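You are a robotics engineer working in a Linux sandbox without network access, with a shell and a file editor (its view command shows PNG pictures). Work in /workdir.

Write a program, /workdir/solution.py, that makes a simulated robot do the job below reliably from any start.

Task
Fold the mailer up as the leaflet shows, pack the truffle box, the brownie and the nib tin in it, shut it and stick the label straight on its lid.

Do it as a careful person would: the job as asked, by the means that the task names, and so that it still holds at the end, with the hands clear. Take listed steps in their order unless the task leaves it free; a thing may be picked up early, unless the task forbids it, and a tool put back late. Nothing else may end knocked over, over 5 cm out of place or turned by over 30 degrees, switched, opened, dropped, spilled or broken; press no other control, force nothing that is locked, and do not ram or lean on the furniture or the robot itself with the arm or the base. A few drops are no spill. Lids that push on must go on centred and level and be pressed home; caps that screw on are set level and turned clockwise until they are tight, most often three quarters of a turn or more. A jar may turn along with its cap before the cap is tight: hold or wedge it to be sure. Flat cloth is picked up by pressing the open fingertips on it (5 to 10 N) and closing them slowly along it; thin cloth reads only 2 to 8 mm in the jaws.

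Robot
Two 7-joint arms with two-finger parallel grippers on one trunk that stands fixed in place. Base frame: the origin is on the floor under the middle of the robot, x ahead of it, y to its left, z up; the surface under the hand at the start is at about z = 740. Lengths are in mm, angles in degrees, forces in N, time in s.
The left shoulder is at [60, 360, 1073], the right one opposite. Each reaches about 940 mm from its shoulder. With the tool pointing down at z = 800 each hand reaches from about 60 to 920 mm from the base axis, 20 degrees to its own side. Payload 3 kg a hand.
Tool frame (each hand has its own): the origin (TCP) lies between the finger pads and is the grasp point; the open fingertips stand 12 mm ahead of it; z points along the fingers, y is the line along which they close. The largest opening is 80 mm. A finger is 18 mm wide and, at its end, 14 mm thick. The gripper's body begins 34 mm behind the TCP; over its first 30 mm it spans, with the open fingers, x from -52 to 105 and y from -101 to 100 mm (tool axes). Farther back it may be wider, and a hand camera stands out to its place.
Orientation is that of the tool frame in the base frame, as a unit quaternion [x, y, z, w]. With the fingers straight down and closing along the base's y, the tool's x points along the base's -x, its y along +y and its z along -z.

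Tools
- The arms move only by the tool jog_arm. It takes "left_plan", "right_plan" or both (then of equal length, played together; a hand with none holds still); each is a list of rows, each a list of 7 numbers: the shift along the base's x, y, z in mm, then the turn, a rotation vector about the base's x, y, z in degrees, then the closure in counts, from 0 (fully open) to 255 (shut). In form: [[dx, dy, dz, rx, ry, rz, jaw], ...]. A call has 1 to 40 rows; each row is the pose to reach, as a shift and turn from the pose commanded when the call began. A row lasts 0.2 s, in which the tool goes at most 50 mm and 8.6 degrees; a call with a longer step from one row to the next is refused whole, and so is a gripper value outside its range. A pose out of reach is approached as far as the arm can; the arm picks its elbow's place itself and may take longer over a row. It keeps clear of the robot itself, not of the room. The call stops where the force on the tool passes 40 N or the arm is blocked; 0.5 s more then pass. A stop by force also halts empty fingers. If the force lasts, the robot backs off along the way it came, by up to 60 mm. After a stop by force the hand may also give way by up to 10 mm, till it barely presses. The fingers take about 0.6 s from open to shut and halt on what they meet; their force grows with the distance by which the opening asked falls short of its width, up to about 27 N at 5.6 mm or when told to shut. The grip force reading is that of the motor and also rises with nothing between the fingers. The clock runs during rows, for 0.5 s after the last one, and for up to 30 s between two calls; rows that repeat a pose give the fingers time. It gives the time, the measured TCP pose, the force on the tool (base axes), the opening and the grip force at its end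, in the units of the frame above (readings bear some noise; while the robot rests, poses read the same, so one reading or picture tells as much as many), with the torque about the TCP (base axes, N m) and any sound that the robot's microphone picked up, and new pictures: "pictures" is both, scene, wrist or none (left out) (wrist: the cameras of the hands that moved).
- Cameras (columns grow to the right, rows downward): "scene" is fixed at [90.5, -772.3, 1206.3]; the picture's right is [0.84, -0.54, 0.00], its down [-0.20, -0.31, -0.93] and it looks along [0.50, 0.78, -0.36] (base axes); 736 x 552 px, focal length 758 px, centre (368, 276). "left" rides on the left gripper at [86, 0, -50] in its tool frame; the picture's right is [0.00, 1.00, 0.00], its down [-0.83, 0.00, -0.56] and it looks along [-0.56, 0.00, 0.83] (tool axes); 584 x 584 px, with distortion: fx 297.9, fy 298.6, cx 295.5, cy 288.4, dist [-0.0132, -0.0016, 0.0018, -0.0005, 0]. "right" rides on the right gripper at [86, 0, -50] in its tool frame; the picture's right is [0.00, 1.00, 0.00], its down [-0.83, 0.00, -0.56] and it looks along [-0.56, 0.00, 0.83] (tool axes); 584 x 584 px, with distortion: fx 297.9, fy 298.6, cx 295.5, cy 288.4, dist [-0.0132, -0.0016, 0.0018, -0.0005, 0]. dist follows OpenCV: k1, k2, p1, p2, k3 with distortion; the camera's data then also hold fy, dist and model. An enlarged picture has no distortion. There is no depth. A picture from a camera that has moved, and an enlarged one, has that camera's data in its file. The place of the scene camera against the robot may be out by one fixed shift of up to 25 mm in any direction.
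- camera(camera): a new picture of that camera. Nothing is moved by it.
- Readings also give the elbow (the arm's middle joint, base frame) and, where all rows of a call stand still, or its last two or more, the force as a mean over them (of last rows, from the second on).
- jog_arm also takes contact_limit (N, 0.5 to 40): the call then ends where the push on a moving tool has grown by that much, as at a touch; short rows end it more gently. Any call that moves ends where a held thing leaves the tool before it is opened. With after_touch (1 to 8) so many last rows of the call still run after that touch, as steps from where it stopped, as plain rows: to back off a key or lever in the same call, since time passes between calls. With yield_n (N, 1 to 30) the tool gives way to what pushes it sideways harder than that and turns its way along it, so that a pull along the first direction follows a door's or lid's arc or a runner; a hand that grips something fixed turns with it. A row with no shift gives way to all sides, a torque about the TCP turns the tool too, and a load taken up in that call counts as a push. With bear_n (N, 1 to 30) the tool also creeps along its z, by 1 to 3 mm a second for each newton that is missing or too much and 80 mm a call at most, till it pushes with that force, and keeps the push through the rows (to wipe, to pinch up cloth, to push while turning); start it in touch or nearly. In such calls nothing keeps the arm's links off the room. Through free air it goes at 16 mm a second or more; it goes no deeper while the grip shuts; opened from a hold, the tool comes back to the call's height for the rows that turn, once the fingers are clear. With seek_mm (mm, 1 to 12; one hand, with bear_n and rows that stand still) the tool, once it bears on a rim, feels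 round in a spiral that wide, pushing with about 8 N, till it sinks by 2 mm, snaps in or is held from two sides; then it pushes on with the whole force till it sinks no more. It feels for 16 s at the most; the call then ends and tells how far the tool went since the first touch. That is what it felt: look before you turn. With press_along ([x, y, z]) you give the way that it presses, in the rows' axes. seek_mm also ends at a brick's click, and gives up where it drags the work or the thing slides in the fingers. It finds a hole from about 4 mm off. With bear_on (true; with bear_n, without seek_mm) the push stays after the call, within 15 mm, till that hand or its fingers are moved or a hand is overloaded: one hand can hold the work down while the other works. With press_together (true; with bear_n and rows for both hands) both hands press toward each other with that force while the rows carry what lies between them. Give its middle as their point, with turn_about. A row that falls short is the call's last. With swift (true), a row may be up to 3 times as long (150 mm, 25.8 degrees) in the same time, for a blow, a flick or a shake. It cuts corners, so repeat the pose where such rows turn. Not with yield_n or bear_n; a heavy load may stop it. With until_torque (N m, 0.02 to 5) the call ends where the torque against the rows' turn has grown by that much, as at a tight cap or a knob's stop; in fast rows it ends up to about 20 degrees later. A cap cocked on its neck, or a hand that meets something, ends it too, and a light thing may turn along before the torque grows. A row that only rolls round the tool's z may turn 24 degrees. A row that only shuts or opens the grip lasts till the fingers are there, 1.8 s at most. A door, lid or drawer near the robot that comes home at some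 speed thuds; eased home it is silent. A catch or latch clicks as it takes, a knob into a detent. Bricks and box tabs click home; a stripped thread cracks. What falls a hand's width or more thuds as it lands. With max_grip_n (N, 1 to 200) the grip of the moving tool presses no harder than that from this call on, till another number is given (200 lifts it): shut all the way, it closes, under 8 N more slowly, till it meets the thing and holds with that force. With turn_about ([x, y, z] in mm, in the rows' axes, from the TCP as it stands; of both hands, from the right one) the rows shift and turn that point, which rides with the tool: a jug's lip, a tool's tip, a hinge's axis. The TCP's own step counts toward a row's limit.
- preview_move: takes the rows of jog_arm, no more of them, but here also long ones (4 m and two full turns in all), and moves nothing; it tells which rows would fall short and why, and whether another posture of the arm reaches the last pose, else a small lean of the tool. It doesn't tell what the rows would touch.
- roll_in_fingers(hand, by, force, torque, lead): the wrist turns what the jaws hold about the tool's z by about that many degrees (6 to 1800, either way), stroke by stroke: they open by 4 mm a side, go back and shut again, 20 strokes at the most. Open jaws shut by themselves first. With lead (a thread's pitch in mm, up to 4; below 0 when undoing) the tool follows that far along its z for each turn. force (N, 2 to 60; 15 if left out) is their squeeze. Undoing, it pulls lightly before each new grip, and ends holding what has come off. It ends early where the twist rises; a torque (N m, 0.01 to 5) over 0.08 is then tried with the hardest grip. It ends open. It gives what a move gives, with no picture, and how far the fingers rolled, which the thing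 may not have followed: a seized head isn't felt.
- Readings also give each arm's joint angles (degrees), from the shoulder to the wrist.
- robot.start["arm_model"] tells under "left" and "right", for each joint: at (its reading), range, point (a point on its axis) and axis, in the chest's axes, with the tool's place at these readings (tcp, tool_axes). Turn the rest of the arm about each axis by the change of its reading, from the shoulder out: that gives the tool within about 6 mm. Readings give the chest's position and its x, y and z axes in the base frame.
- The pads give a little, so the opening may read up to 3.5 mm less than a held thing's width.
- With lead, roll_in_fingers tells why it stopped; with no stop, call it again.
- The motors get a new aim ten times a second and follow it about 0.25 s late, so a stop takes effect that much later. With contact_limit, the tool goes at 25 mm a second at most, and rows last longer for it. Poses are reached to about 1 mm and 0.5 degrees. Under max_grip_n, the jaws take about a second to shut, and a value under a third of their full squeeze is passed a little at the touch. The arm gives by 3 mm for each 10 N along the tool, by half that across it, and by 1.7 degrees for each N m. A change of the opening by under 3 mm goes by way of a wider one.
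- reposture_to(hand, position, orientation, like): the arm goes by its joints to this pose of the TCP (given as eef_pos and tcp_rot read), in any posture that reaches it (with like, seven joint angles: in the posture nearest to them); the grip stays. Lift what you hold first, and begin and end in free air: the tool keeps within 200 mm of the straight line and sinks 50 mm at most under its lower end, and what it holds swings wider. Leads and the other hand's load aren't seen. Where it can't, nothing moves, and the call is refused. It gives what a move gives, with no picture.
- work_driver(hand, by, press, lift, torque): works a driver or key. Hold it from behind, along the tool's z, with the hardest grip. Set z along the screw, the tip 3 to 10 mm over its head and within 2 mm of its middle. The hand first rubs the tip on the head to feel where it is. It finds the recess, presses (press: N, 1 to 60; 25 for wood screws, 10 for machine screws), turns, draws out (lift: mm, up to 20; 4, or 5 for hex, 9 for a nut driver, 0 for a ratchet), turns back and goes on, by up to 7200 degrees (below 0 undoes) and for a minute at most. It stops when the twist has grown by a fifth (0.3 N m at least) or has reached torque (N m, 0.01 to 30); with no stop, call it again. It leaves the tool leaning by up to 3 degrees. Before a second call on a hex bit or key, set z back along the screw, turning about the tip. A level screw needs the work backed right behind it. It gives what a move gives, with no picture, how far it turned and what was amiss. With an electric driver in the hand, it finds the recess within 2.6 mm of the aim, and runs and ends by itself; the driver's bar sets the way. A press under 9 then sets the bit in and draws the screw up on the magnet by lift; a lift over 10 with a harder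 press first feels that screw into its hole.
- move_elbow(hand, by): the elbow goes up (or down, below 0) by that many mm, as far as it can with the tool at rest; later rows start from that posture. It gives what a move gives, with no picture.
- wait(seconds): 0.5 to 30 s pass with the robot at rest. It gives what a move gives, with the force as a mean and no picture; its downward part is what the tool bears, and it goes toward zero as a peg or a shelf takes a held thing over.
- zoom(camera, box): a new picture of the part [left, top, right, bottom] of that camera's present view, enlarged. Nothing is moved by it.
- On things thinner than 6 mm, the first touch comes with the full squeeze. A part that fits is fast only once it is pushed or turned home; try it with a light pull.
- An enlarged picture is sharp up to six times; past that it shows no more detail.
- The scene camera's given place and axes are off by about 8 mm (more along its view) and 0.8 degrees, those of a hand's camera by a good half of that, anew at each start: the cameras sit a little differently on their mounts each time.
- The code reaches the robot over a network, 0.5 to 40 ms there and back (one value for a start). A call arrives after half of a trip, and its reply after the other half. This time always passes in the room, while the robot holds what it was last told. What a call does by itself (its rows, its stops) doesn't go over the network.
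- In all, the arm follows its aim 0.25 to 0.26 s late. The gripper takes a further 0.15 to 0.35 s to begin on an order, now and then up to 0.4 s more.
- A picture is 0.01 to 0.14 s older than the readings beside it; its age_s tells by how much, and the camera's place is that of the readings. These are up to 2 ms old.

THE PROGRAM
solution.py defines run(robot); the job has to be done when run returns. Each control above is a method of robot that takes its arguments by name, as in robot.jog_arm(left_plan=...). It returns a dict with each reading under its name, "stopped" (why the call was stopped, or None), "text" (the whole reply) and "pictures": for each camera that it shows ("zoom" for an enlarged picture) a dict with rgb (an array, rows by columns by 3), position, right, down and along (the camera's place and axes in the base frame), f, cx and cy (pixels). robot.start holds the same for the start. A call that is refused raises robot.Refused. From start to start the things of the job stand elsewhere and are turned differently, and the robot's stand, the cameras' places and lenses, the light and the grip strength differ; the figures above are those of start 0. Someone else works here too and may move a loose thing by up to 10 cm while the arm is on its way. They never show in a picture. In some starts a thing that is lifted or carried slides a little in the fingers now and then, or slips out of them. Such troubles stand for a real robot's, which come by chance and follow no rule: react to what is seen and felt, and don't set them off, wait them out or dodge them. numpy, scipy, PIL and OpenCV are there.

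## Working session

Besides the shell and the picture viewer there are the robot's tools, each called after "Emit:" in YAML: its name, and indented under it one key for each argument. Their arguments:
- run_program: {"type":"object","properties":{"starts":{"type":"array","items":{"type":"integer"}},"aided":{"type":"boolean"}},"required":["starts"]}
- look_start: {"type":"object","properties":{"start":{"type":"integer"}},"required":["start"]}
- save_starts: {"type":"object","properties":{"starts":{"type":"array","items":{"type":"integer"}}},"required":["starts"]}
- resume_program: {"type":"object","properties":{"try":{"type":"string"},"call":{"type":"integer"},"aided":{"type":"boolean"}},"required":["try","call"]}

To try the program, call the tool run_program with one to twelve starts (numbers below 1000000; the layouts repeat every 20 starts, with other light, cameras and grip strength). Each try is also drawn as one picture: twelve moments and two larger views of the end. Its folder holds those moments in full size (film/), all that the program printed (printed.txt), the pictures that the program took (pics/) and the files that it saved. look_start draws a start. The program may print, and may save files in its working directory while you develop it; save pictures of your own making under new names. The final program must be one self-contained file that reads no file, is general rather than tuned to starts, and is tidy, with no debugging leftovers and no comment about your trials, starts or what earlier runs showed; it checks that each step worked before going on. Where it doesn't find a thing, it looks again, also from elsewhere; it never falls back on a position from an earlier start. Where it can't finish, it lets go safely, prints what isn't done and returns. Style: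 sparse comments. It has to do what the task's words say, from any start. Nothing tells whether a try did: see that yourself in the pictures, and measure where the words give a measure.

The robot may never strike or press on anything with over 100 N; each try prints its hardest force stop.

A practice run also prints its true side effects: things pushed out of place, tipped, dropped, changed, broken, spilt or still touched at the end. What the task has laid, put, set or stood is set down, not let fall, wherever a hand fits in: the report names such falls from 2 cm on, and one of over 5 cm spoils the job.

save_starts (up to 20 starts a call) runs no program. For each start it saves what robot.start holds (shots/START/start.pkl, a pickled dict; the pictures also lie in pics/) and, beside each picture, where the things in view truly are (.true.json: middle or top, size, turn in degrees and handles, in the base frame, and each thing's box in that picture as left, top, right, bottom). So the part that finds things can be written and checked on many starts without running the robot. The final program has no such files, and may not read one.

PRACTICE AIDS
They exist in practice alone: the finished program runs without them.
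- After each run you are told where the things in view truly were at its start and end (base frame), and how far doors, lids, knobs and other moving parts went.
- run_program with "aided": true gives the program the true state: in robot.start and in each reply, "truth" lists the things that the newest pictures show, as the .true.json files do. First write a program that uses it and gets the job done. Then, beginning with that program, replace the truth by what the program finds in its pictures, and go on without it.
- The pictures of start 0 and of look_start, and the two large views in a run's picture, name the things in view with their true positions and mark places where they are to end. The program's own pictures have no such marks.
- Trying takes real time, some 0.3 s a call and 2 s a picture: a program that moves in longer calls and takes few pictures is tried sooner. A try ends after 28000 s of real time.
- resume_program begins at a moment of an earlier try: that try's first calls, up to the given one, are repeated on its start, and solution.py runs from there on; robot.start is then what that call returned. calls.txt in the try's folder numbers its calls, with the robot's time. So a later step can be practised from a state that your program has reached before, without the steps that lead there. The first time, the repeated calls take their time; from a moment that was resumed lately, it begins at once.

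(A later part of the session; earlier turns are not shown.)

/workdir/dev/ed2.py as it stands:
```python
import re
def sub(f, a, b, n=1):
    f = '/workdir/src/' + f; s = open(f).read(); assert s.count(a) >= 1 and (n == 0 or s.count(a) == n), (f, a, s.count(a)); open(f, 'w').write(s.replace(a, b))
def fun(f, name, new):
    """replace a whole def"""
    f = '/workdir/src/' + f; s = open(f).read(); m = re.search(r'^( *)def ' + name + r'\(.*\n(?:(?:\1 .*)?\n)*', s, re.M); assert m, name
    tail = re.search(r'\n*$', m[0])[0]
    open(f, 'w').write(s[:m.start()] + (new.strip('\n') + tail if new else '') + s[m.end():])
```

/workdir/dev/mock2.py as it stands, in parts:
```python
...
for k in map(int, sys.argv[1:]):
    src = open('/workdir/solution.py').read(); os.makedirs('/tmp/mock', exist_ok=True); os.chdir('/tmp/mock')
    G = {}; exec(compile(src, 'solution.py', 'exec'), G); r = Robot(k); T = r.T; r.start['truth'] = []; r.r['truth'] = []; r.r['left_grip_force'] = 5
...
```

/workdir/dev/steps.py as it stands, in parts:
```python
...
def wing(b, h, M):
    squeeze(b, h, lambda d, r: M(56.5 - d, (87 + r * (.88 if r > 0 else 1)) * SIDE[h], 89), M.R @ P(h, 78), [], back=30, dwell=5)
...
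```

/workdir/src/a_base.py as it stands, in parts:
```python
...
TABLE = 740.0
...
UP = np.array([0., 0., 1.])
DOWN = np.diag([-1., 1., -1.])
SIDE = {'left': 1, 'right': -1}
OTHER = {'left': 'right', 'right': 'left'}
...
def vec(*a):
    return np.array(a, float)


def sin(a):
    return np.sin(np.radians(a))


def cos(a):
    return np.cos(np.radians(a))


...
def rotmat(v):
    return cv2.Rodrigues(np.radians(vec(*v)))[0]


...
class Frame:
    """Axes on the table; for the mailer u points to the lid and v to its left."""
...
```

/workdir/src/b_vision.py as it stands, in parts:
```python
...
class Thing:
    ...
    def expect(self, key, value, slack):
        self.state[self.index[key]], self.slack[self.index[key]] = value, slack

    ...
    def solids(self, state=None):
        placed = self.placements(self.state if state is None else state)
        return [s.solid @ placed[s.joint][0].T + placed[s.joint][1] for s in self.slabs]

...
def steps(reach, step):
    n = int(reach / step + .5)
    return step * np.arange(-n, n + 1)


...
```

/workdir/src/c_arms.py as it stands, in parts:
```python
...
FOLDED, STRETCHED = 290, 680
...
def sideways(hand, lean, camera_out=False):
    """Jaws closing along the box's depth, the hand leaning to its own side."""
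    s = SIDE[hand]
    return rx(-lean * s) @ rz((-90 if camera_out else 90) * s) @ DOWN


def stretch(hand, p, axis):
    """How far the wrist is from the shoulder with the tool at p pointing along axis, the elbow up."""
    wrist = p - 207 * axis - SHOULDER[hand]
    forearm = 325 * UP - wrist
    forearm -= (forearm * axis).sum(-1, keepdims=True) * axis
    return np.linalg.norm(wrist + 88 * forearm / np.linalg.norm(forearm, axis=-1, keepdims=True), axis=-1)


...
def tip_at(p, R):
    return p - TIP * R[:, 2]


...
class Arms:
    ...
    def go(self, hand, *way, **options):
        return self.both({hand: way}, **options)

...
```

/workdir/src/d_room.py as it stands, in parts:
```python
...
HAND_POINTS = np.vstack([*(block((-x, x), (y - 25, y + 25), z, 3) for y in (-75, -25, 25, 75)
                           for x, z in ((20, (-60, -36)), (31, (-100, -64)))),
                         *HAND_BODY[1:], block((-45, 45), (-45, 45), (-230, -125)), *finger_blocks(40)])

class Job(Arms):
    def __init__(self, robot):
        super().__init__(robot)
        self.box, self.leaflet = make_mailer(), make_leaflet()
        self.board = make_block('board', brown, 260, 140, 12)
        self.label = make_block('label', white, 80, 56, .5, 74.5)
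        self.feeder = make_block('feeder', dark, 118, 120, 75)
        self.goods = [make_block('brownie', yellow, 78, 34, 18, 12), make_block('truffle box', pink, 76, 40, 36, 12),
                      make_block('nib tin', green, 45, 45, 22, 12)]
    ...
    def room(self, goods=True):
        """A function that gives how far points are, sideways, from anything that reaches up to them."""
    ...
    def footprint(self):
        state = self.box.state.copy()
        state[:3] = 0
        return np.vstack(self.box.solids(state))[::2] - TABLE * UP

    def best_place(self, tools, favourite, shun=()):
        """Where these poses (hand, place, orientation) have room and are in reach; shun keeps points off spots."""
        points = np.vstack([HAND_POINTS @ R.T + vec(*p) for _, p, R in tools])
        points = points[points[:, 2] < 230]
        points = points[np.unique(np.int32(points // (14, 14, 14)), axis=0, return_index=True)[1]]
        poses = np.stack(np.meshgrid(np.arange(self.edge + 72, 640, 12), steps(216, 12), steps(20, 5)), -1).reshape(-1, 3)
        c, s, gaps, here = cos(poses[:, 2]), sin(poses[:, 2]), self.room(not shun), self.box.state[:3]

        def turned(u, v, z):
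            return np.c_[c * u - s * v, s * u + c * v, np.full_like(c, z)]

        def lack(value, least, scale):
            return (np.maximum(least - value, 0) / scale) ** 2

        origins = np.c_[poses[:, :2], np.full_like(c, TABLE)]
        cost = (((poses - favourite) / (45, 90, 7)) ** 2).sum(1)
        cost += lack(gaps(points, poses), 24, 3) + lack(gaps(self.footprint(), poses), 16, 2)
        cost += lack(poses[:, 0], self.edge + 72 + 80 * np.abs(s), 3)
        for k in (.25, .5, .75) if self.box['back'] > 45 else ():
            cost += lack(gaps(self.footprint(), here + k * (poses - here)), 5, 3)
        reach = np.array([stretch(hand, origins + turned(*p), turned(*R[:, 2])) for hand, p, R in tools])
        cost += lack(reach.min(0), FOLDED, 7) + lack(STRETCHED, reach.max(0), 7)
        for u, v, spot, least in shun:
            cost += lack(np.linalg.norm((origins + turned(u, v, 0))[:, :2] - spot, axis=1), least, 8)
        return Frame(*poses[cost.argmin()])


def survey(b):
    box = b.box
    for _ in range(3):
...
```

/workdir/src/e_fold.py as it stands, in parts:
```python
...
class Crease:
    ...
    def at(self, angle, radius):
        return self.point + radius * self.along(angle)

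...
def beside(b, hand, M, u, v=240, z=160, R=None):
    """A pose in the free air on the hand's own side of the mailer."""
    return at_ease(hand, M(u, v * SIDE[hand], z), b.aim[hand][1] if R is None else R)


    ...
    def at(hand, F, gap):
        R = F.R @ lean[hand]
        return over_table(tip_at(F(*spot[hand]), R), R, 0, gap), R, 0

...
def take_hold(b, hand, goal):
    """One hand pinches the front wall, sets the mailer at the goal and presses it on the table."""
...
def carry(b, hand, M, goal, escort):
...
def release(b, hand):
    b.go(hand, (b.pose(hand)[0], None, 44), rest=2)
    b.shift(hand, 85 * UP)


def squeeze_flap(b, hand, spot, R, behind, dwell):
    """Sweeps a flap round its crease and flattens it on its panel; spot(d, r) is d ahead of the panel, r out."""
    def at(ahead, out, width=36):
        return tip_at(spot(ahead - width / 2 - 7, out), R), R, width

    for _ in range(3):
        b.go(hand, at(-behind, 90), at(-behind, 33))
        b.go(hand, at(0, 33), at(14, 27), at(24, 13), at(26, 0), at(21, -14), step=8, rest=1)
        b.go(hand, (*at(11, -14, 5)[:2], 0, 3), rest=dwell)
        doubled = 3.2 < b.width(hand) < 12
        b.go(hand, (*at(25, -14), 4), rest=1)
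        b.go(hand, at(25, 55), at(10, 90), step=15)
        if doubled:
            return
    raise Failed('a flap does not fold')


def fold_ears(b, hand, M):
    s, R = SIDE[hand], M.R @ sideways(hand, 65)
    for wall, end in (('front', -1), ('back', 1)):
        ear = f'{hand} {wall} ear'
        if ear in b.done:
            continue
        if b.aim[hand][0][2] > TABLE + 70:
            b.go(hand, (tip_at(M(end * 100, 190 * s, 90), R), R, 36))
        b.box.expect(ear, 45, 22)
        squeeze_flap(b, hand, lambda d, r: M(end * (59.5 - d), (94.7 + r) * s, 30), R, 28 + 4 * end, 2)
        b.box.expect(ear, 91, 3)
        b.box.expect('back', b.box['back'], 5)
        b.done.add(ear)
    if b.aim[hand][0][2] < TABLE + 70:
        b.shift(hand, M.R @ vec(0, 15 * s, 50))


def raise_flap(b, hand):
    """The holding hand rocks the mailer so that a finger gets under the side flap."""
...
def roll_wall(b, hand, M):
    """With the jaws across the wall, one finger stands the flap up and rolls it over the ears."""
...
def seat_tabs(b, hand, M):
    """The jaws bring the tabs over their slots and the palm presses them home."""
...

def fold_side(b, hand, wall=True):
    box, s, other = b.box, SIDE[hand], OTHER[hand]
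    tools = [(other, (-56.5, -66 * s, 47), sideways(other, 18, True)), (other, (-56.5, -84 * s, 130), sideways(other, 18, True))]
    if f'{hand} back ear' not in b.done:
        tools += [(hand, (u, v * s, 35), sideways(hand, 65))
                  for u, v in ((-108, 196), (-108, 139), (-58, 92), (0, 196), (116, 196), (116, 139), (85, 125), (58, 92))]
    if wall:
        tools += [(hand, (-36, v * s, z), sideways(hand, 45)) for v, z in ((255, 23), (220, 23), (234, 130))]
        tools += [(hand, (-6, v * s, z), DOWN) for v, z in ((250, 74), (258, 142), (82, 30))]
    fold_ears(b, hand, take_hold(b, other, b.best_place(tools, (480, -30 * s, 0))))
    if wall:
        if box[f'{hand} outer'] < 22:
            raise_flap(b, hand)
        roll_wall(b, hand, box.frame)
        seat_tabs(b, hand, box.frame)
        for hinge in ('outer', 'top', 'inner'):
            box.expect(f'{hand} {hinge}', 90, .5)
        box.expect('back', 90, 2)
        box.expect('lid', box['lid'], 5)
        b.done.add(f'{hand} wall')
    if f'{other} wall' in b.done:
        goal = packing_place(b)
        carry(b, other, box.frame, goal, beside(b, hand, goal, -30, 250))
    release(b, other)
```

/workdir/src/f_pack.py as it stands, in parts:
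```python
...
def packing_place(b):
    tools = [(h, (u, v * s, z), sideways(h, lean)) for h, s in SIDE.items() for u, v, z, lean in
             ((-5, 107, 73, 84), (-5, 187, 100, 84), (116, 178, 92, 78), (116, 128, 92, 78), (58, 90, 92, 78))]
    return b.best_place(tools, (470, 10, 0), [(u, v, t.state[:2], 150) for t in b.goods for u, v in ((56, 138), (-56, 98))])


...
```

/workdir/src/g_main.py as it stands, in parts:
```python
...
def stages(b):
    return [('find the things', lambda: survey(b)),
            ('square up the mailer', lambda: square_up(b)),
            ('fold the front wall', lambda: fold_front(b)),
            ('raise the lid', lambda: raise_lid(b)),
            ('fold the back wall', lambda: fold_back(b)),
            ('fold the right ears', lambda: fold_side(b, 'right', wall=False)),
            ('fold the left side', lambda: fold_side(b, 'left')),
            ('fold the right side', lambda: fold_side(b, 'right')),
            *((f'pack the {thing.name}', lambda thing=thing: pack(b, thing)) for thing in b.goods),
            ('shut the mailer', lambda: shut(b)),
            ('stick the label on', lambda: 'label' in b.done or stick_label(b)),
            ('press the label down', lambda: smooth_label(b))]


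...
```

```bash
cd /workdir/dev; python3 - <<'E'
from ed2 import *
A, D, F, P, G = 'c_arms.py', 'd_room.py', 'e_fold.py', 'f_pack.py', 'g_main.py'
fun(D, 'best_place', '''
    def best_place(self, tools, favourite, shun=()):
        """Where these poses (hand, place, orientation) have room and are in reach; shun keeps points off spots."""
        poses = np.stack(np.meshgrid(np.arange(self.edge + 72, 640, 12), steps(240, 12), steps(30, 5)), -1).reshape(-1, 3)
        c, s, gaps, here = cos(poses[:, 2]), sin(poses[:, 2]), self.room(not shun), self.box.state[:3]

        def turned(u, v, z):
            return np.c_[c * u - s * v, s * u + c * v, np.full_like(c, z)]

        def lack(value, least, scale):
            return (np.maximum(least - value, 0) / scale) ** 2

        origins = np.c_[poses[:, :2], np.full_like(c, TABLE)]
        cost = (((poses - favourite) / (45, 90, 8)) ** 2).sum(1) + lack(poses[:, 0], self.edge + 72 + 85 * np.abs(s), 3)
        reach = np.array([stretch(hand, origins + turned(*p), turned(*R[:, 2])) for hand, p, R in tools])
        cost += lack(reach.min(0), FOLDED, 7) + lack(STRETCHED, reach.max(0), 7)
        for u, v, spot, least in shun:
            cost += lack(np.linalg.norm((origins + turned(u, v, 0))[:, :2] - spot, axis=1), least, 8)
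        card, hands = self.footprint(), thinned(np.vstack([HAND_POINTS @ R.T + vec(*p) for _, p, R in tools]))
        best = np.inf, None
        for batch in np.array_split(np.argsort(cost), len(poses) // 100):
            if cost[batch[0]] > best[0]:
                break
            total = cost[batch] + lack(gaps(hands, poses[batch]), 24, 3) + lack(gaps(card, poses[batch]), 16, 2)
            for k in (.25, .5, .75) if self.box['back'] > 45 else ():
                total += lack(gaps(card, here + k * (poses[batch] - here)), 5, 3)
            best = min(best, (total.min(), batch[total.argmin()]))
        return Frame(*poses[best[1]])
''')
sub(D, '''        return np.vstack(self.box.solids(state))[::2] - TABLE * UP''', '''        return thinned(np.vstack(self.box.solids(state)) - TABLE * UP)''')
sub(D, '''class Job(Arms):''', '''def thinned(points):
    points = points[points[:, 2] < 230]
    return points[np.unique(np.int32(points // 12), axis=0, return_index=True)[1]]


class Job(Arms):''')
sub(G, '''            ('fold the right ears', lambda: fold_side(b, 'right', wall=False)),
''', '')
fun(F, 'fold_ears', '''
def ear_tool(hand, end):
    """At the back the hand is rolled a little, so that its camera stays behind the lid's wing."""
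    R = sideways(hand, 65)
    return rotmat(9 * (end > 0) * np.cross(R[:, 0], (1, 0, 0))) @ R


def fold_ears(b, hand, M):
    s = SIDE[hand]
    for wall, end in (('front', -1), ('back', 1)):
        ear, R = f'{hand} {wall} ear', M.R @ ear_tool(hand, end)
        if ear in b.done:
            continue
        if b.aim[hand][0][2] > TABLE + 70:
            b.go(hand, (tip_at(M(end * 100, 175 * s, 90), R), R, 36))
        b.box.expect(ear, 45, 22)
        squeeze_flap(b, hand, lambda d, r: M(end * (59.5 - d), (94.7 + r) * s, 32 + end), R, 28 + 4 * end, 5 + 3 * end)
        b.box.expect(ear, 90, 3)
        b.box.expect('back', b.box['back'], 5)
        b.done.add(ear)
    if b.aim[hand][0][2] < TABLE + 70:
        b.go(hand, (b.aim[hand][0] + M.R @ vec(-30, 0, 50), M.R @ sideways(hand, 60)))
''')
sub(F, '''        b.go(hand, at(-behind, 90), at(-behind, 33))''', '''        b.go(hand, at(-behind, 72), at(-behind, 33))''')
sub(F, '''at(25, 55), at(10, 90), step=15)''', '''at(25, 55), at(15, 72), step=15)''')
fun(F, 'fold_side', '''
def fold_side(b, hand):
    box, s, other = b.box, SIDE[hand], OTHER[hand]
    tools = [(other, (-56.5, -v * s, z), sideways(other, 18, True)) for v, z in ((66, 47), (84, 130))]
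    tools += [(hand, (u, v * s, 37), ear_tool(hand, u))
              for u, v in ((-108, 178), (-108, 139), (-58, 92), (116, 178), (116, 139), (85, 125), (58, 92))]
    tools += [(hand, (-36, v * s, z), sideways(hand, 45)) for v, z in ((255, 23), (220, 23), (234, 130))]
    tools += [(hand, (-6, v * s, z), DOWN) for v, z in ((250, 74), (258, 142), (82, 30))]
    fold_ears(b, hand, take_hold(b, other, b.best_place(tools, (480, -30 * s, 0))))
    if box[f'{hand} outer'] < 22:
        raise_flap(b, hand)
    roll_wall(b, hand, box.frame)
    seat_tabs(b, hand, box.frame)
    for hinge in ('outer', 'top', 'inner'):
        box.expect(f'{hand} {hinge}', 90, .5)
    box.expect('back', 90, 2)
    box.expect('lid', box['lid'], 5)
    b.done.add(f'{hand} wall')
    if f'{other} wall' in b.done:
        goal = packing_place(b)
        carry(b, other, box.frame, goal, beside(b, hand, goal, -30, 250))
    release(b, other)
''')
sub(P, '(116, 178, 92, 78)', '(116, 162, 92, 78)')
sub(P, 'box.frame)\n    close_lid', 'box.frame)\n    close_lid')
E
cd ..; ./mk; cd dev; cat > plans.sh <<'E'
FAST=1 OMP_NUM_THREADS=1 python3 mock2.py $@ 2>&1 | grep -v "hands': \(9\|10\|11\)}\|Done\|calls" | sed 's/ edge [0-9]*//; s/  */ /g; s/\[ /[/' | tr -d '\n' | sed 's/---/\n/g; s/place/|/g; s/card/c/g; s/hand/h/g; s/reach/r/g; s/layout//g'
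E
sed -i "s#os.makedirs('/tmp/mock', exist_ok=True); os.chdir('/tmp/mock')#D = '/tmp/mock' + os.environ.get('N', ''); os.makedirs(D, exist_ok=True); os.chdir(D)#" mock2.py
time (N=1 bash plans.sh 0 2 3 4 5 6 9 > /tmp/p1 & bash plans.sh 10 12 13 14 15 16 17 > /tmp/p2; wait); cat /tmp/p1 /tmp/p2
```

```text
  0 | [376 -12 -5] c 24 h (28, 3) r 308 581 | [484 -72 0] c 39 h (32, 5) r 309 513 | [472 84 -5] c 79 h (23, 5) r 291 482 | [460 48 0] c 112 h (28, 6) r 371 481 shun 11
  2 | [412 -12 -5] c 20 h (31, 4) r 338 610 | [484 -168 -5] c 21 h (28, 5) r 275 568 | [484 84 0] c 48 h (32, 5) r 305 516 | [448 12 0] c 91 h (28, 7) r 360 465 shun 6
  3 | [462 -12 0] c 20 h (24, 3) r 366 642 | [486 -144 0] c 42 h (28, 5) r 292 536 | [486 96 5] c 59 h (24, 5) r 294 546 | [450 60 0] c 103 h (24, 7) r 363 475 shun 4
  4 | [476 -12 5] c 28 h (28, 3) r 363 643 | [488 -132 0] c 60 h (28, 5) r 296 534 | [476 96 0] c 28 h (32, 5) r 294 513 | [464 12 5] c 103 h (25, 7) r 346 506 shun -1
  5 | [438 -48 0] c 16 h (29, 5) r 333 641 | [474 -132 -5] c 20 h (19, 9) r 272 546 | [462 60 5] c 26 h (28, 5) r 286 516 | [390 0 5] c 102 h (17, 7) r 284 438 shun -5
  6 | [474 -12 0] c 16 h (46, 5) r 377 652 | [474 -36 0] c 70 h (25, 9) r 300 497 | [498 120 5] c 44 h (30, 5) r 298 564 | [462 72 5] c 99 h (24, 7) r 355 514 shun -2
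  9 | [390 -36 -5] c 16 h (20, 4) r 325 606 | [474 -120 -15] c 16 h (20, 9) r 259 593 | [462 84 5] c 24 h (19, 5) r 276 522 | [426 48 -10] c 51 h (20, 7) r 288 500 shun -15
  10 | [388 72 -5] c 40 h (24, 3) r 290 546 | [448 0 -5] c 21 h (22, 9) r 298 494 | [460 204 -15] c 22 h (23, 5) r 299 533 | [400 144 0] c 99 h (25, 7) r 340 457 shun -3
  12 | [376 12 0] c 12 h (24, 3) r 283 558 | [460 -60 0] c 21 h (32, 9) r 292 490 | [460 132 -15] c 12 h (26, 5) r 273 479 | [352 48 0] c 107 h (26, 7) r 280 386 shun -7
  13 | [426 -12 0] c 32 h (24, 3) r 335 612 | [462 -108 -10] c 21 h (24, 9) r 259 554 | [486 72 5] c 28 h (24, 9) r 302 540 | [390 36 0] c 93 h (32, 7) r 311 417 shun 1
  14 | [426 -12 0] c 52 h (24, 3) r 335 612 | [474 -48 0] c 26 h (29, 9) r 303 499 | [498 96 0] c 80 h (26, 9) r 315 532 | [414 72 -5] c 119 h (25, 7) r 307 464 shun -3
  15 | [476 -12 0] c 30 h (24, 3) r 378 653 | [464 -48 0] c 23 h (30, 5) r 295 491 | [500 144 5] c 19 h (23, 9) r 294 573 | [416 84 -10] c 113 h (25, 7) r 288 494 shun 1
  16 | [414 -48 5] c 24 h (20, 4) r 311 611 | [486 -108 0] c 34 h (24, 5) r 300 525 | [486 84 -15] c 12 h (28, 5) r 267 463 | [390 0 0] c 104 h (24, 7) r 311 412 shun -9
  17 | [426 -12 0] c 52 h (24, 3) r 335 612 | [486 -24 0] c 39 h (47, 9) r 308 506 | [486 108 5] c 76 h (28, 9) r 290 549 | [462 84 0] c 100 h (25, 6) r 376 491 shun -4
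real	0m51.634s
user	1m33.064s
sys	0m5.235s
```

```bash
cd /workdir; ls; wc -l src/*; cat mk; ls runs | tail -8
```

```text
L
__pycache__
dev
mk
pics
runs
shots
solution.py
src
start0
   75 src/a_base.py
  351 src/b_vision.py
  204 src/c_arms.py
  162 src/d_room.py
  445 src/e_fold.py
  247 src/f_pack.py
   52 src/g_main.py
   17 src/t1.py
   15 src/t2.py
   11 src/t3.py
   12 src/t4.py
   86 src/z_debug.py
 1677 total
#!/bin/bash
# ./mk final | ./mk 'dict(stop=2)' [state.pkl ...]
cd /workdir/src; cat a_base.py b_vision.py c_arms.py d_room.py e_fold.py f_pack.py g_main.py > ../solution.py
[ "$1" = final ] && exit
cat z_debug.py >> ../solution.py; echo "OPT = ${1:-dict()}" >> ../solution.py; shift
python3 - "$@" >> ../solution.py <<'P'
import sys,base64
print('import base64\nRESUME = [pickle.loads(base64.b64decode(s)) for s in', [base64.b64encode(open('/workdir/'+f,'rb').read()) for f in sys.argv[1:]], ']')
P
047_start119
047_start120
047_start124
047_start129
047_start132
047_start133
048_start0
049_start19
```

```bash
cd /workdir; cat src/a_base.py src/c_arms.py src/d_room.py
```

```text
"""Folds the mailer, packs the three goods, shuts it and sticks the label on its lid."""
import copy
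import re

import cv2
import numpy as np
from scipy.spatial.transform import Rotation

TABLE = 740.0
TIP = 12.3
UP = np.array([0., 0., 1.])
DOWN = np.diag([-1., 1., -1.])
SIDE = {'left': 1, 'right': -1}
OTHER = {'left': 'right', 'right': 'left'}


class Failed(Exception):
    """A step did not work."""


def vec(*a):
    return np.array(a, float)


def sin(a):
    return np.sin(np.radians(a))


def cos(a):
    return np.cos(np.radians(a))


def wrap(a, period=360):
    return (a + period / 2) % period - period / 2


def rotmat(v):
    return cv2.Rodrigues(np.radians(vec(*v)))[0]


def rotvec(R):
    return np.degrees(Rotation.from_matrix(R).as_rotvec())


def rx(a):
    return rotmat((a, 0, 0))


def ry(a):
    return rotmat((0, a, 0))


def rz(a):
    return rotmat((0, 0, a))


def rectangle(u0, u1, v0, v1):
    return [(u0, v0), (u1, v0), (u1, v1), (u0, v1)]


def block(x, y, z, n=4):
    return np.stack(np.meshgrid(*(np.linspace(*span, n) for span in (x, y, z))), -1).reshape(-1, 3)


class Frame:
    """Axes on the table; for the mailer u points to the lid and v to its left."""

    def __init__(self, x, y, yaw):
        self.origin, self.yaw, self.R = vec(x, y, TABLE), yaw, rz(yaw)

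    def __call__(self, u, v, z):
        return self.origin + self.R @ vec(u, v, z)

    def local(self, p):
        return (p - self.origin) @ self.R


# ---------------------------------------------------------------- moving

SHOULDER = {h: vec(60, 360 * s, 1073) for h, s in SIDE.items()}
FOLDED, STRETCHED = 290, 680


def split(R, hand):
    """A tool's lean (a rotation vector) and its roll, the roll within that wrist's range."""
    axis = np.cross(-UP, R[:, 2])
    size = np.linalg.norm(axis)
    lean = axis / max(size, 1e-9) * np.degrees(np.arctan2(size, -R[2, 2]))
    Q, s = rotmat(lean).T @ R @ DOWN, SIDE[hand]
    return np.r_[lean, s * (wrap(s * np.degrees(np.arctan2(Q[1, 0], Q[0, 0])) + 65) - 65)]


def join(angles):
    return rotmat(angles[:3]) @ rz(angles[3]) @ DOWN


def sideways(hand, lean, camera_out=False):
    """Jaws closing along the box's depth, the hand leaning to its own side."""
    s = SIDE[hand]
    return rx(-lean * s) @ rz((-90 if camera_out else 90) * s) @ DOWN


def stretch(hand, p, axis):
    """How far the wrist is from the shoulder with the tool at p pointing along axis, the elbow up."""
    wrist = p - 207 * axis - SHOULDER[hand]
    forearm = 325 * UP - wrist
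    forearm -= (forearm * axis).sum(-1, keepdims=True) * axis
    return np.linalg.norm(wrist + 88 * forearm / np.linalg.norm(forearm, axis=-1, keepdims=True), axis=-1)


def at_ease(hand, p, R):
    """The pose, moved ahead as far as is needed to keep the arm from folding up."""
    while stretch(hand, p, R[:, 2]) < FOLDED:
        p = p + vec(5, 0, 0)
    return p, R


def tip_at(p, R):
    return p - TIP * R[:, 2]


def tip_corners(R, width=0.):
    return np.array([R @ vec(x, y * (width / 2 + 14), TIP) for x in (-8.8, 8.8) for y in (-1, 1)])


def over_table(p, R, width, gap):
    return vec(p[0], p[1], TABLE + gap - tip_corners(R, width)[:, 2].min())


class Arms:
    """Turns ways of (position, orientation, opening, step) into rows; None keeps a value."""

    def __init__(self, robot):
        self.robot, self.readings = robot, robot.start
        self.aim = {h: self.pose(h) for h in SIDE}
        self.opening = {h: 80. for h in SIDE}
        self.trust = {h: 1 for h in SIDE}
        self.mounts = {h: np.zeros(6) for h in SIDE}
        self.pressing, self.clicks = {}, 0

    def pose(self, hand):
        return vec(*self.readings[hand + '_eef_pos']), Rotation.from_quat(self.readings[hand + '_tcp_rot']).as_matrix()

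    def force(self, hand):
        return vec(*self.readings[hand + '_contact_force'])

    def width(self, hand):
        return self.readings[hand + '_grip_width']

    def sync(self, hand):
        self.aim[hand] = self.pose(hand)[0], self.aim[hand][1]

    def call(self, name, **arguments):
        reply = getattr(self.robot, name)(**arguments)
        if 'left_eef_pos' in reply:
            self.readings = reply
        self.clicks += sum(line.count('click') for line in reply['text'].split('\n') if 'heard' in line)
        return reply

    def view(self, hand):
        return View(self.call('camera', camera=hand)['pictures'][hand], hand, self.readings, self.mounts[hand])

    def rows(self, hand, way, step=40., turn=7.):
        (p0, R0), w0, out = self.aim[hand], self.opening[hand], []
        for point in way:
            p, R, w, pace = (old if new is None else new for new, old in zip((*point, None, None, None), (p0, R0, w0, step)))
            begin = split(R0, hand)
            change = split(R, hand) - begin
            n = max(1, int(np.ceil(max(np.linalg.norm(p - p0) / pace, np.linalg.norm(change) * 1.15 / turn) - 1e-6)))
            out += [(p0 + (p - p0) * k / n, join(begin + change * k / n), w) for k in range(1, n + 1)]
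            p0, R0, w0 = p, R, w
        return out

    def go(self, hand, *way, **options):
        return self.both({hand: way}, **options)

    def both(self, ways, step=40., turn=7., rest=0, **options):
        paths = {h: self.rows(h, way, step, turn) for h, way in ways.items()}
        return self.play({h: rows + rows[-1:] * rest for h, rows in paths.items()}, **options)

    def play(self, paths, retries=2, **options):
        """Gives False where a pressing or touching move was stopped; any other stop is a failure."""
        n = max(map(len, paths.values()))
        paths = {h: rows + rows[-1:] * (n - len(rows)) for h, rows in paths.items()}
        feeling = 'bear_n' in options or 'contact_limit' in options
        for first in range(0, n, 40):
            plans = {}
            for h, rows in paths.items():
                p0, R0 = self.aim[h]
                self.pressing.pop(h, None)
                plans[h + '_plan'] = [[*map(float, p - p0), *map(float, rotvec(R @ R0.T)), round(255 * (1 - w / 80))]
                                      for p, R, w in rows[first:first + 40]]
            stop = self.call('jog_arm', **plans, **options)['stopped']
            for h, rows in paths.items():
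                p, R, self.opening[h] = rows[min(first + 39, n - 1)]
                if stop:
                    self.aim[h], self.trust[h] = self.pose(h), 1
                else:
                    self.arrive(h, p, R, 'bear_n' in options)
            if not stop:
                continue
            holder = next((h for h in self.pressing if f'({h} hand)' in stop), None)
            for h in self.pressing:
                self.arrive(h, None, self.aim[h][1], True)
            if retries and (holder and not feeling or not re.search('force|blocked|contact|touch', stop)):
                if holder:
                    self.press(holder, *self.pressing[holder])
                row = re.search(r'row (\d+)', stop)
                k = min(first + (int(row[1]) - 1 if row else 0), n - 1)
                return self.play({h: self.rows(h, [rows[k]]) + rows[k + 1:] for h, rows in paths.items()}, retries - 1, **options)
            if feeling and 'blocked' not in stop:
                return False
            raise Failed(stop)
        for h in paths:
            if not feeling and SIDE[h] * self.readings[h + '_elbow'][1] > (460 if h == 'left' else 560):
                self.call('move_elbow', hand=h, by=120)
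        return True

    def arrive(self, hand, p, R, borne):
        """Keeps track of the pose that the robot holds as its aim, from which the next rows count."""
        (q, Q), force = self.pose(hand), self.force(hand)
        if borne:
            self.aim[hand], self.trust[hand] = (q - .42 * force[2] * (force[2] > 2) * UP, R), 0
            return
        self.aim[hand], gap = (p, R), np.linalg.norm(q - p)
        pinching = self.opening[hand] < 2 and 1 < self.width(hand) < 12
        if gap > 9 or np.linalg.norm(rotvec(Q @ R.T)) > 5:
            if np.linalg.norm(force) < 4:
                self.aim[hand], self.trust[hand] = (q, Q), 1
            if gap > 25:
                raise Failed(f'the {hand} hand fell short')
        elif np.linalg.norm(force) < 2.5 and self.trust[hand] < 4 and q[2] > TABLE + 50 and not pinching:
            self.trust[hand] += 1
            self.aim[hand] = p + (q - p) / self.trust[hand], R

    def shift(self, hand, by, width=None, **options):
        return self.go(hand, (self.aim[hand][0] + by, None, width), **options)

    def skim(self, hand, p, R, width):
        """Comes down to a pose whose fingertips are just off the table."""
        self.go(hand, (p + 30 * UP, R, width), (p + 2.5 * UP, None, None, 15))
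        for _ in range(3):
            error = p[2] - self.pose(hand)[0][2]
            if self.force(hand)[2] > 2.5:
                return self.shift(hand, (.3 + .3 * self.force(hand)[2]) * UP)
            if abs(error) > .3:
                self.shift(hand, error * UP, rest=1)

    def bear(self, hand, force, rows, along=-UP, **options):
        return self.go(hand, (None,), rest=rows - 1, bear_n=force, press_along=list(map(float, along)), **options)

    def feel(self, hand, along, reach):
        """Creeps on until something is met; gives whether that happened within reach."""
        start = self.pose(hand)[0]
        for rows in (6, 3, 3, 3, 3, 3):
            if not self.bear(hand, 5, rows, along) or (self.pose(hand)[0] - start) @ along > reach:
                return False
            if self.force(hand) @ along < -3.3:
                return True
        return False

    def press(self, hand, force, along=-UP):
        self.bear(hand, 4.5, 5)
        if force > 14:
            self.bear(hand, 11, 2, along)
        self.bear(hand, force, 4, along)
        self.pressing[hand] = force, along

    def hold_down(self, hand, p, R, width=80., pull=0.):
        """Pins the card to the table, pulling a little against the push that is to come."""
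        q = over_table(p, R, width, 3)
        self.go(hand, (q + 40 * UP, R, width), (q + 4 * UP, None, None, 20))
        self.press(hand, 19.5, pull - UP)

    def holding(self, hand):
        return hand in self.pressing and self.force(hand)[2] > 12

    def let_go(self, hand, up=50):
        self.go(hand, (self.pose(hand)[0] + up * UP,), step=25, rest=1)


# ---------------------------------------------------------------- the table and what is on it

STATIONS = [(400, 300, 30), (590, 170, 42), (520, 430, 48)]
HAND_POINTS = np.vstack([*(block((-x, x), (y - 25, y + 25), z, 3) for y in (-75, -25, 25, 75)
                           for x, z in ((20, (-60, -36)), (31, (-100, -64)))),
                         *HAND_BODY[1:], block((-45, 45), (-45, 45), (-230, -125)), *finger_blocks(40)])


def thinned(points):
    points = points[points[:, 2] < 230]
    return points[np.unique(np.int32(points // 12), axis=0, return_index=True)[1]]


class Job(Arms):
    def __init__(self, robot):
        super().__init__(robot)
        self.box, self.leaflet = make_mailer(), make_leaflet()
        self.board = make_block('board', brown, 260, 140, 12)
        self.label = make_block('label', white, 80, 56, .5, 74.5)
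        self.feeder = make_block('feeder', dark, 118, 120, 75)
        self.goods = [make_block('brownie', yellow, 78, 34, 18, 12), make_block('truffle box', pink, 76, 40, 36, 12),
                      make_block('nib tin', green, 45, 45, 22, 12)]
        self.edge, self.done = None, set()

    def views_from(self, place):
        self.both({h: [(*place(h, s), 80)] for h, s in SIDE.items()}, rest=1)
        return [self.view(h) for h in SIDE]

    def station(self, x, y, pitch):
        return self.views_from(lambda h, s: (vec(x, y * s, 1070), ry(pitch) @ DOWN))

    def find(self, thing, views, *hidden, period=180, share=.4):
        """Searches the whole table, with more pictures from elsewhere if need be."""
        for place in [None, *STATIONS]:
            views = views + self.station(*place) if place else views
            clear = [v.without(*hidden) for v in views]
            if thing.search(clear, period) > .6 and thing.fit(clear)[0] > share:
                return
        raise Failed(f'the {thing.name} was not found')

    def look(self, *hands, slack=6., rough=False):
        """Brings the mailer's place and hinge angles up to date; gives its frame."""
        box = self.box
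        views = [self.view(h).without(self.board) for h in hands]
        before, score = box.state.copy(), box.scorer(views)
        loose = {k: box.slack[i] for k, i in box.index.items() if k in box.hinges and box.slack[i] >= 10}
        for reach in (24 * rough, 120):
            box.state, box.slack[:3] = before.copy(), (slack, slack, slack / 2.5) if not reach else (12, 12, 5)
            if reach > 24:
                box.scan(score, x=steps(reach, 20), y=steps(reach, 20), yaw=steps(24, 12))
            if reach:
                box.scan(score, x=steps(24, 8), y=steps(24, 8), yaw=steps(8, 4))
            for k, width in [*loose.items()] * 2:
                box.scan(score, **{k: before[box.index[k]] - box[k] + steps(2.5 * width, 4)})
            share, size = box.fit(views)
            if share > .45 and size > 40:
                box.slack = np.minimum(box.slack, np.maximum(box.doubt, 3))
                return box.frame
        box.state = before
        raise Failed('the mailer is not seen as expected')

    def room(self, goods=True):
        """A function that gives how far points are, sideways, from anything that reaches up to them."""
        cell, levels = 4., vec(0, 16, 40, 54, 81, 120, 170, 230)
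        sheet = self.leaflet.solids()[0]
        things = [self.board, self.feeder, *self.goods * goods]
        maps = []
        for level in levels:
            taken = np.zeros((300, 400), np.uint8)
            for solid in [sheet[sheet[:, 2] > TABLE + level - 20], *(t.solids()[0] for t in things)]:
                if solid[:, 2].max() > TABLE + level - 4:
                    cv2.fillConvexPoly(taken, cv2.convexHull(np.int32(solid[:, 1::-1] / cell + (200.5, .5))), 1)
            maps.append(cell * (cv2.distanceTransform(1 - taken, cv2.DIST_L2, 5) - cv2.distanceTransform(taken, cv2.DIST_L2, 5)))
        maps = np.array(maps)

        def gaps(points, poses):
            c, s = cos(poses[:, 2:]), sin(poses[:, 2:])
            x, y = poses[:, :1] + c * points[:, 0] - s * points[:, 1], poses[:, 1:2] + s * points[:, 0] + c * points[:, 1]
            level = np.maximum(np.searchsorted(levels, points[:, 2], 'right') - 1, 0)
            return maps[level, np.clip(np.int32(x / cell + .5), 0, 299), np.clip(np.int32(y / cell + 200.5), 0, 399)].min(1)
        return gaps

    def footprint(self):
        state = self.box.state.copy()
        state[:3] = 0
        return thinned(np.vstack(self.box.solids(state)) - TABLE * UP)

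    def best_place(self, tools, favourite, shun=()):
        """Where these poses (hand, place, orientation) have room and are in reach; shun keeps points off spots."""
        poses = np.stack(np.meshgrid(np.arange(self.edge + 72, 640, 12), steps(240, 12), steps(30, 5)), -1).reshape(-1, 3)
        c, s, gaps, here = cos(poses[:, 2]), sin(poses[:, 2]), self.room(not shun), self.box.state[:3]

        def turned(u, v, z):
            return np.c_[c * u - s * v, s * u + c * v, np.full_like(c, z)]

        def lack(value, least, scale):
            return (np.maximum(least - value, 0) / scale) ** 2

        origins = np.c_[poses[:, :2], np.full_like(c, TABLE)]
        cost = (((poses - favourite) / (45, 90, 8)) ** 2).sum(1) + lack(poses[:, 0], self.edge + 72 + 85 * np.abs(s), 3)
        reach = np.array([stretch(hand, origins + turned(*p), turned(*R[:, 2])) for hand, p, R in tools])
        cost += lack(reach.min(0), FOLDED, 7) + lack(STRETCHED, reach.max(0), 7)
        for u, v, spot, least in shun:
            cost += lack(np.linalg.norm((origins + turned(u, v, 0))[:, :2] - spot, axis=1), least, 8)
        card, hands = self.footprint(), thinned(np.vstack([HAND_POINTS @ R.T + vec(*p) for _, p, R in tools]))
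        best = np.inf, None
        for batch in np.array_split(np.argsort(cost), len(poses) // 100):
            if cost[batch[0]] > best[0]:
                break
            total = cost[batch] + lack(gaps(hands, poses[batch]), 24, 3) + lack(gaps(card, poses[batch]), 16, 2)
            for k in (.25, .5, .75) if self.box['back'] > 45 else ():
                total += lack(gaps(card, here + k * (poses[batch] - here)), 5, 3)
            best = min(best, (total.min(), batch[total.argmin()]))
        return Frame(*poses[best[1]])


def survey(b):
    box = b.box
    for _ in range(3):
        views = b.station(470, 170, 52)
        b.find(box, views, period=360, share=0)
        C = box.frame(50, 0, 0)
        views += b.station(min(C[0] + 100, 600), 340, 36)
        views += b.views_from(lambda h, s: (C + vec(-20, 190 * s, 230), rz(-70 * s) @ ry(10) @ DOWN))
        views += b.views_from(lambda h, s: (C + vec(0, 190 * s, 200), rz(-10 * s) @ sideways(h, 55)))
        box.search(views)
        for mount in b.mounts.values():
            mount[:] = 0
        if box.fit(views, (14, 12, 8, 6, 4, 3, 3, 2, 2), b.mounts)[0] > .75:
            break
    else:
        raise Failed('the flat mailer was not found')
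    b.edge = table_edge([v.without(box) for v in views], np.vstack(box.solids())[:, 0].min())
    for thing in [*b.goods, b.board]:
        b.find(thing, views, box, share=.25)
    find_leaflet(b, views)
    b.find(b.label, views, b.leaflet)
    place_feeder(b, views)


def find_leaflet(b, views):
    leaflet = b.leaflet
    for place in [None, *STATIONS]:
        views = views + b.station(*place) if place else views
        clear = [v.without(b.box, b.board) for v in views]
        leaflet.state[:3] = b.edge + 490, 0, 0
        score = leaflet.scorer(clear, 8)
        leaflet.scan(score, x=steps(120, 30), y=steps(250, 50), yaw=steps(20, 10))
        leaflet.scan(score, x=steps(24, 8), y=steps(45, 15), yaw=steps(8, 4))
        if leaflet.fit(clear, (20, 12, 8, 5, 3, 3))[0] > .4:
            return
    raise Failed('the leaflet was not found')


def place_feeder(b, views):
    """The feeder lies under the label's trailing end; the label's u is turned to point that way."""
    L = b.label.frame
    options = [vec(*L(43 * s, 0, 0)[:2], wrap(L.yaw + 90 - 90 * s), 0, 0) for s in (1, -1)]
    b.feeder.state = max(options, key=b.feeder.scorer([v.without(b.label) for v in views]))
    b.label.state[2] = b.feeder['yaw']
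```

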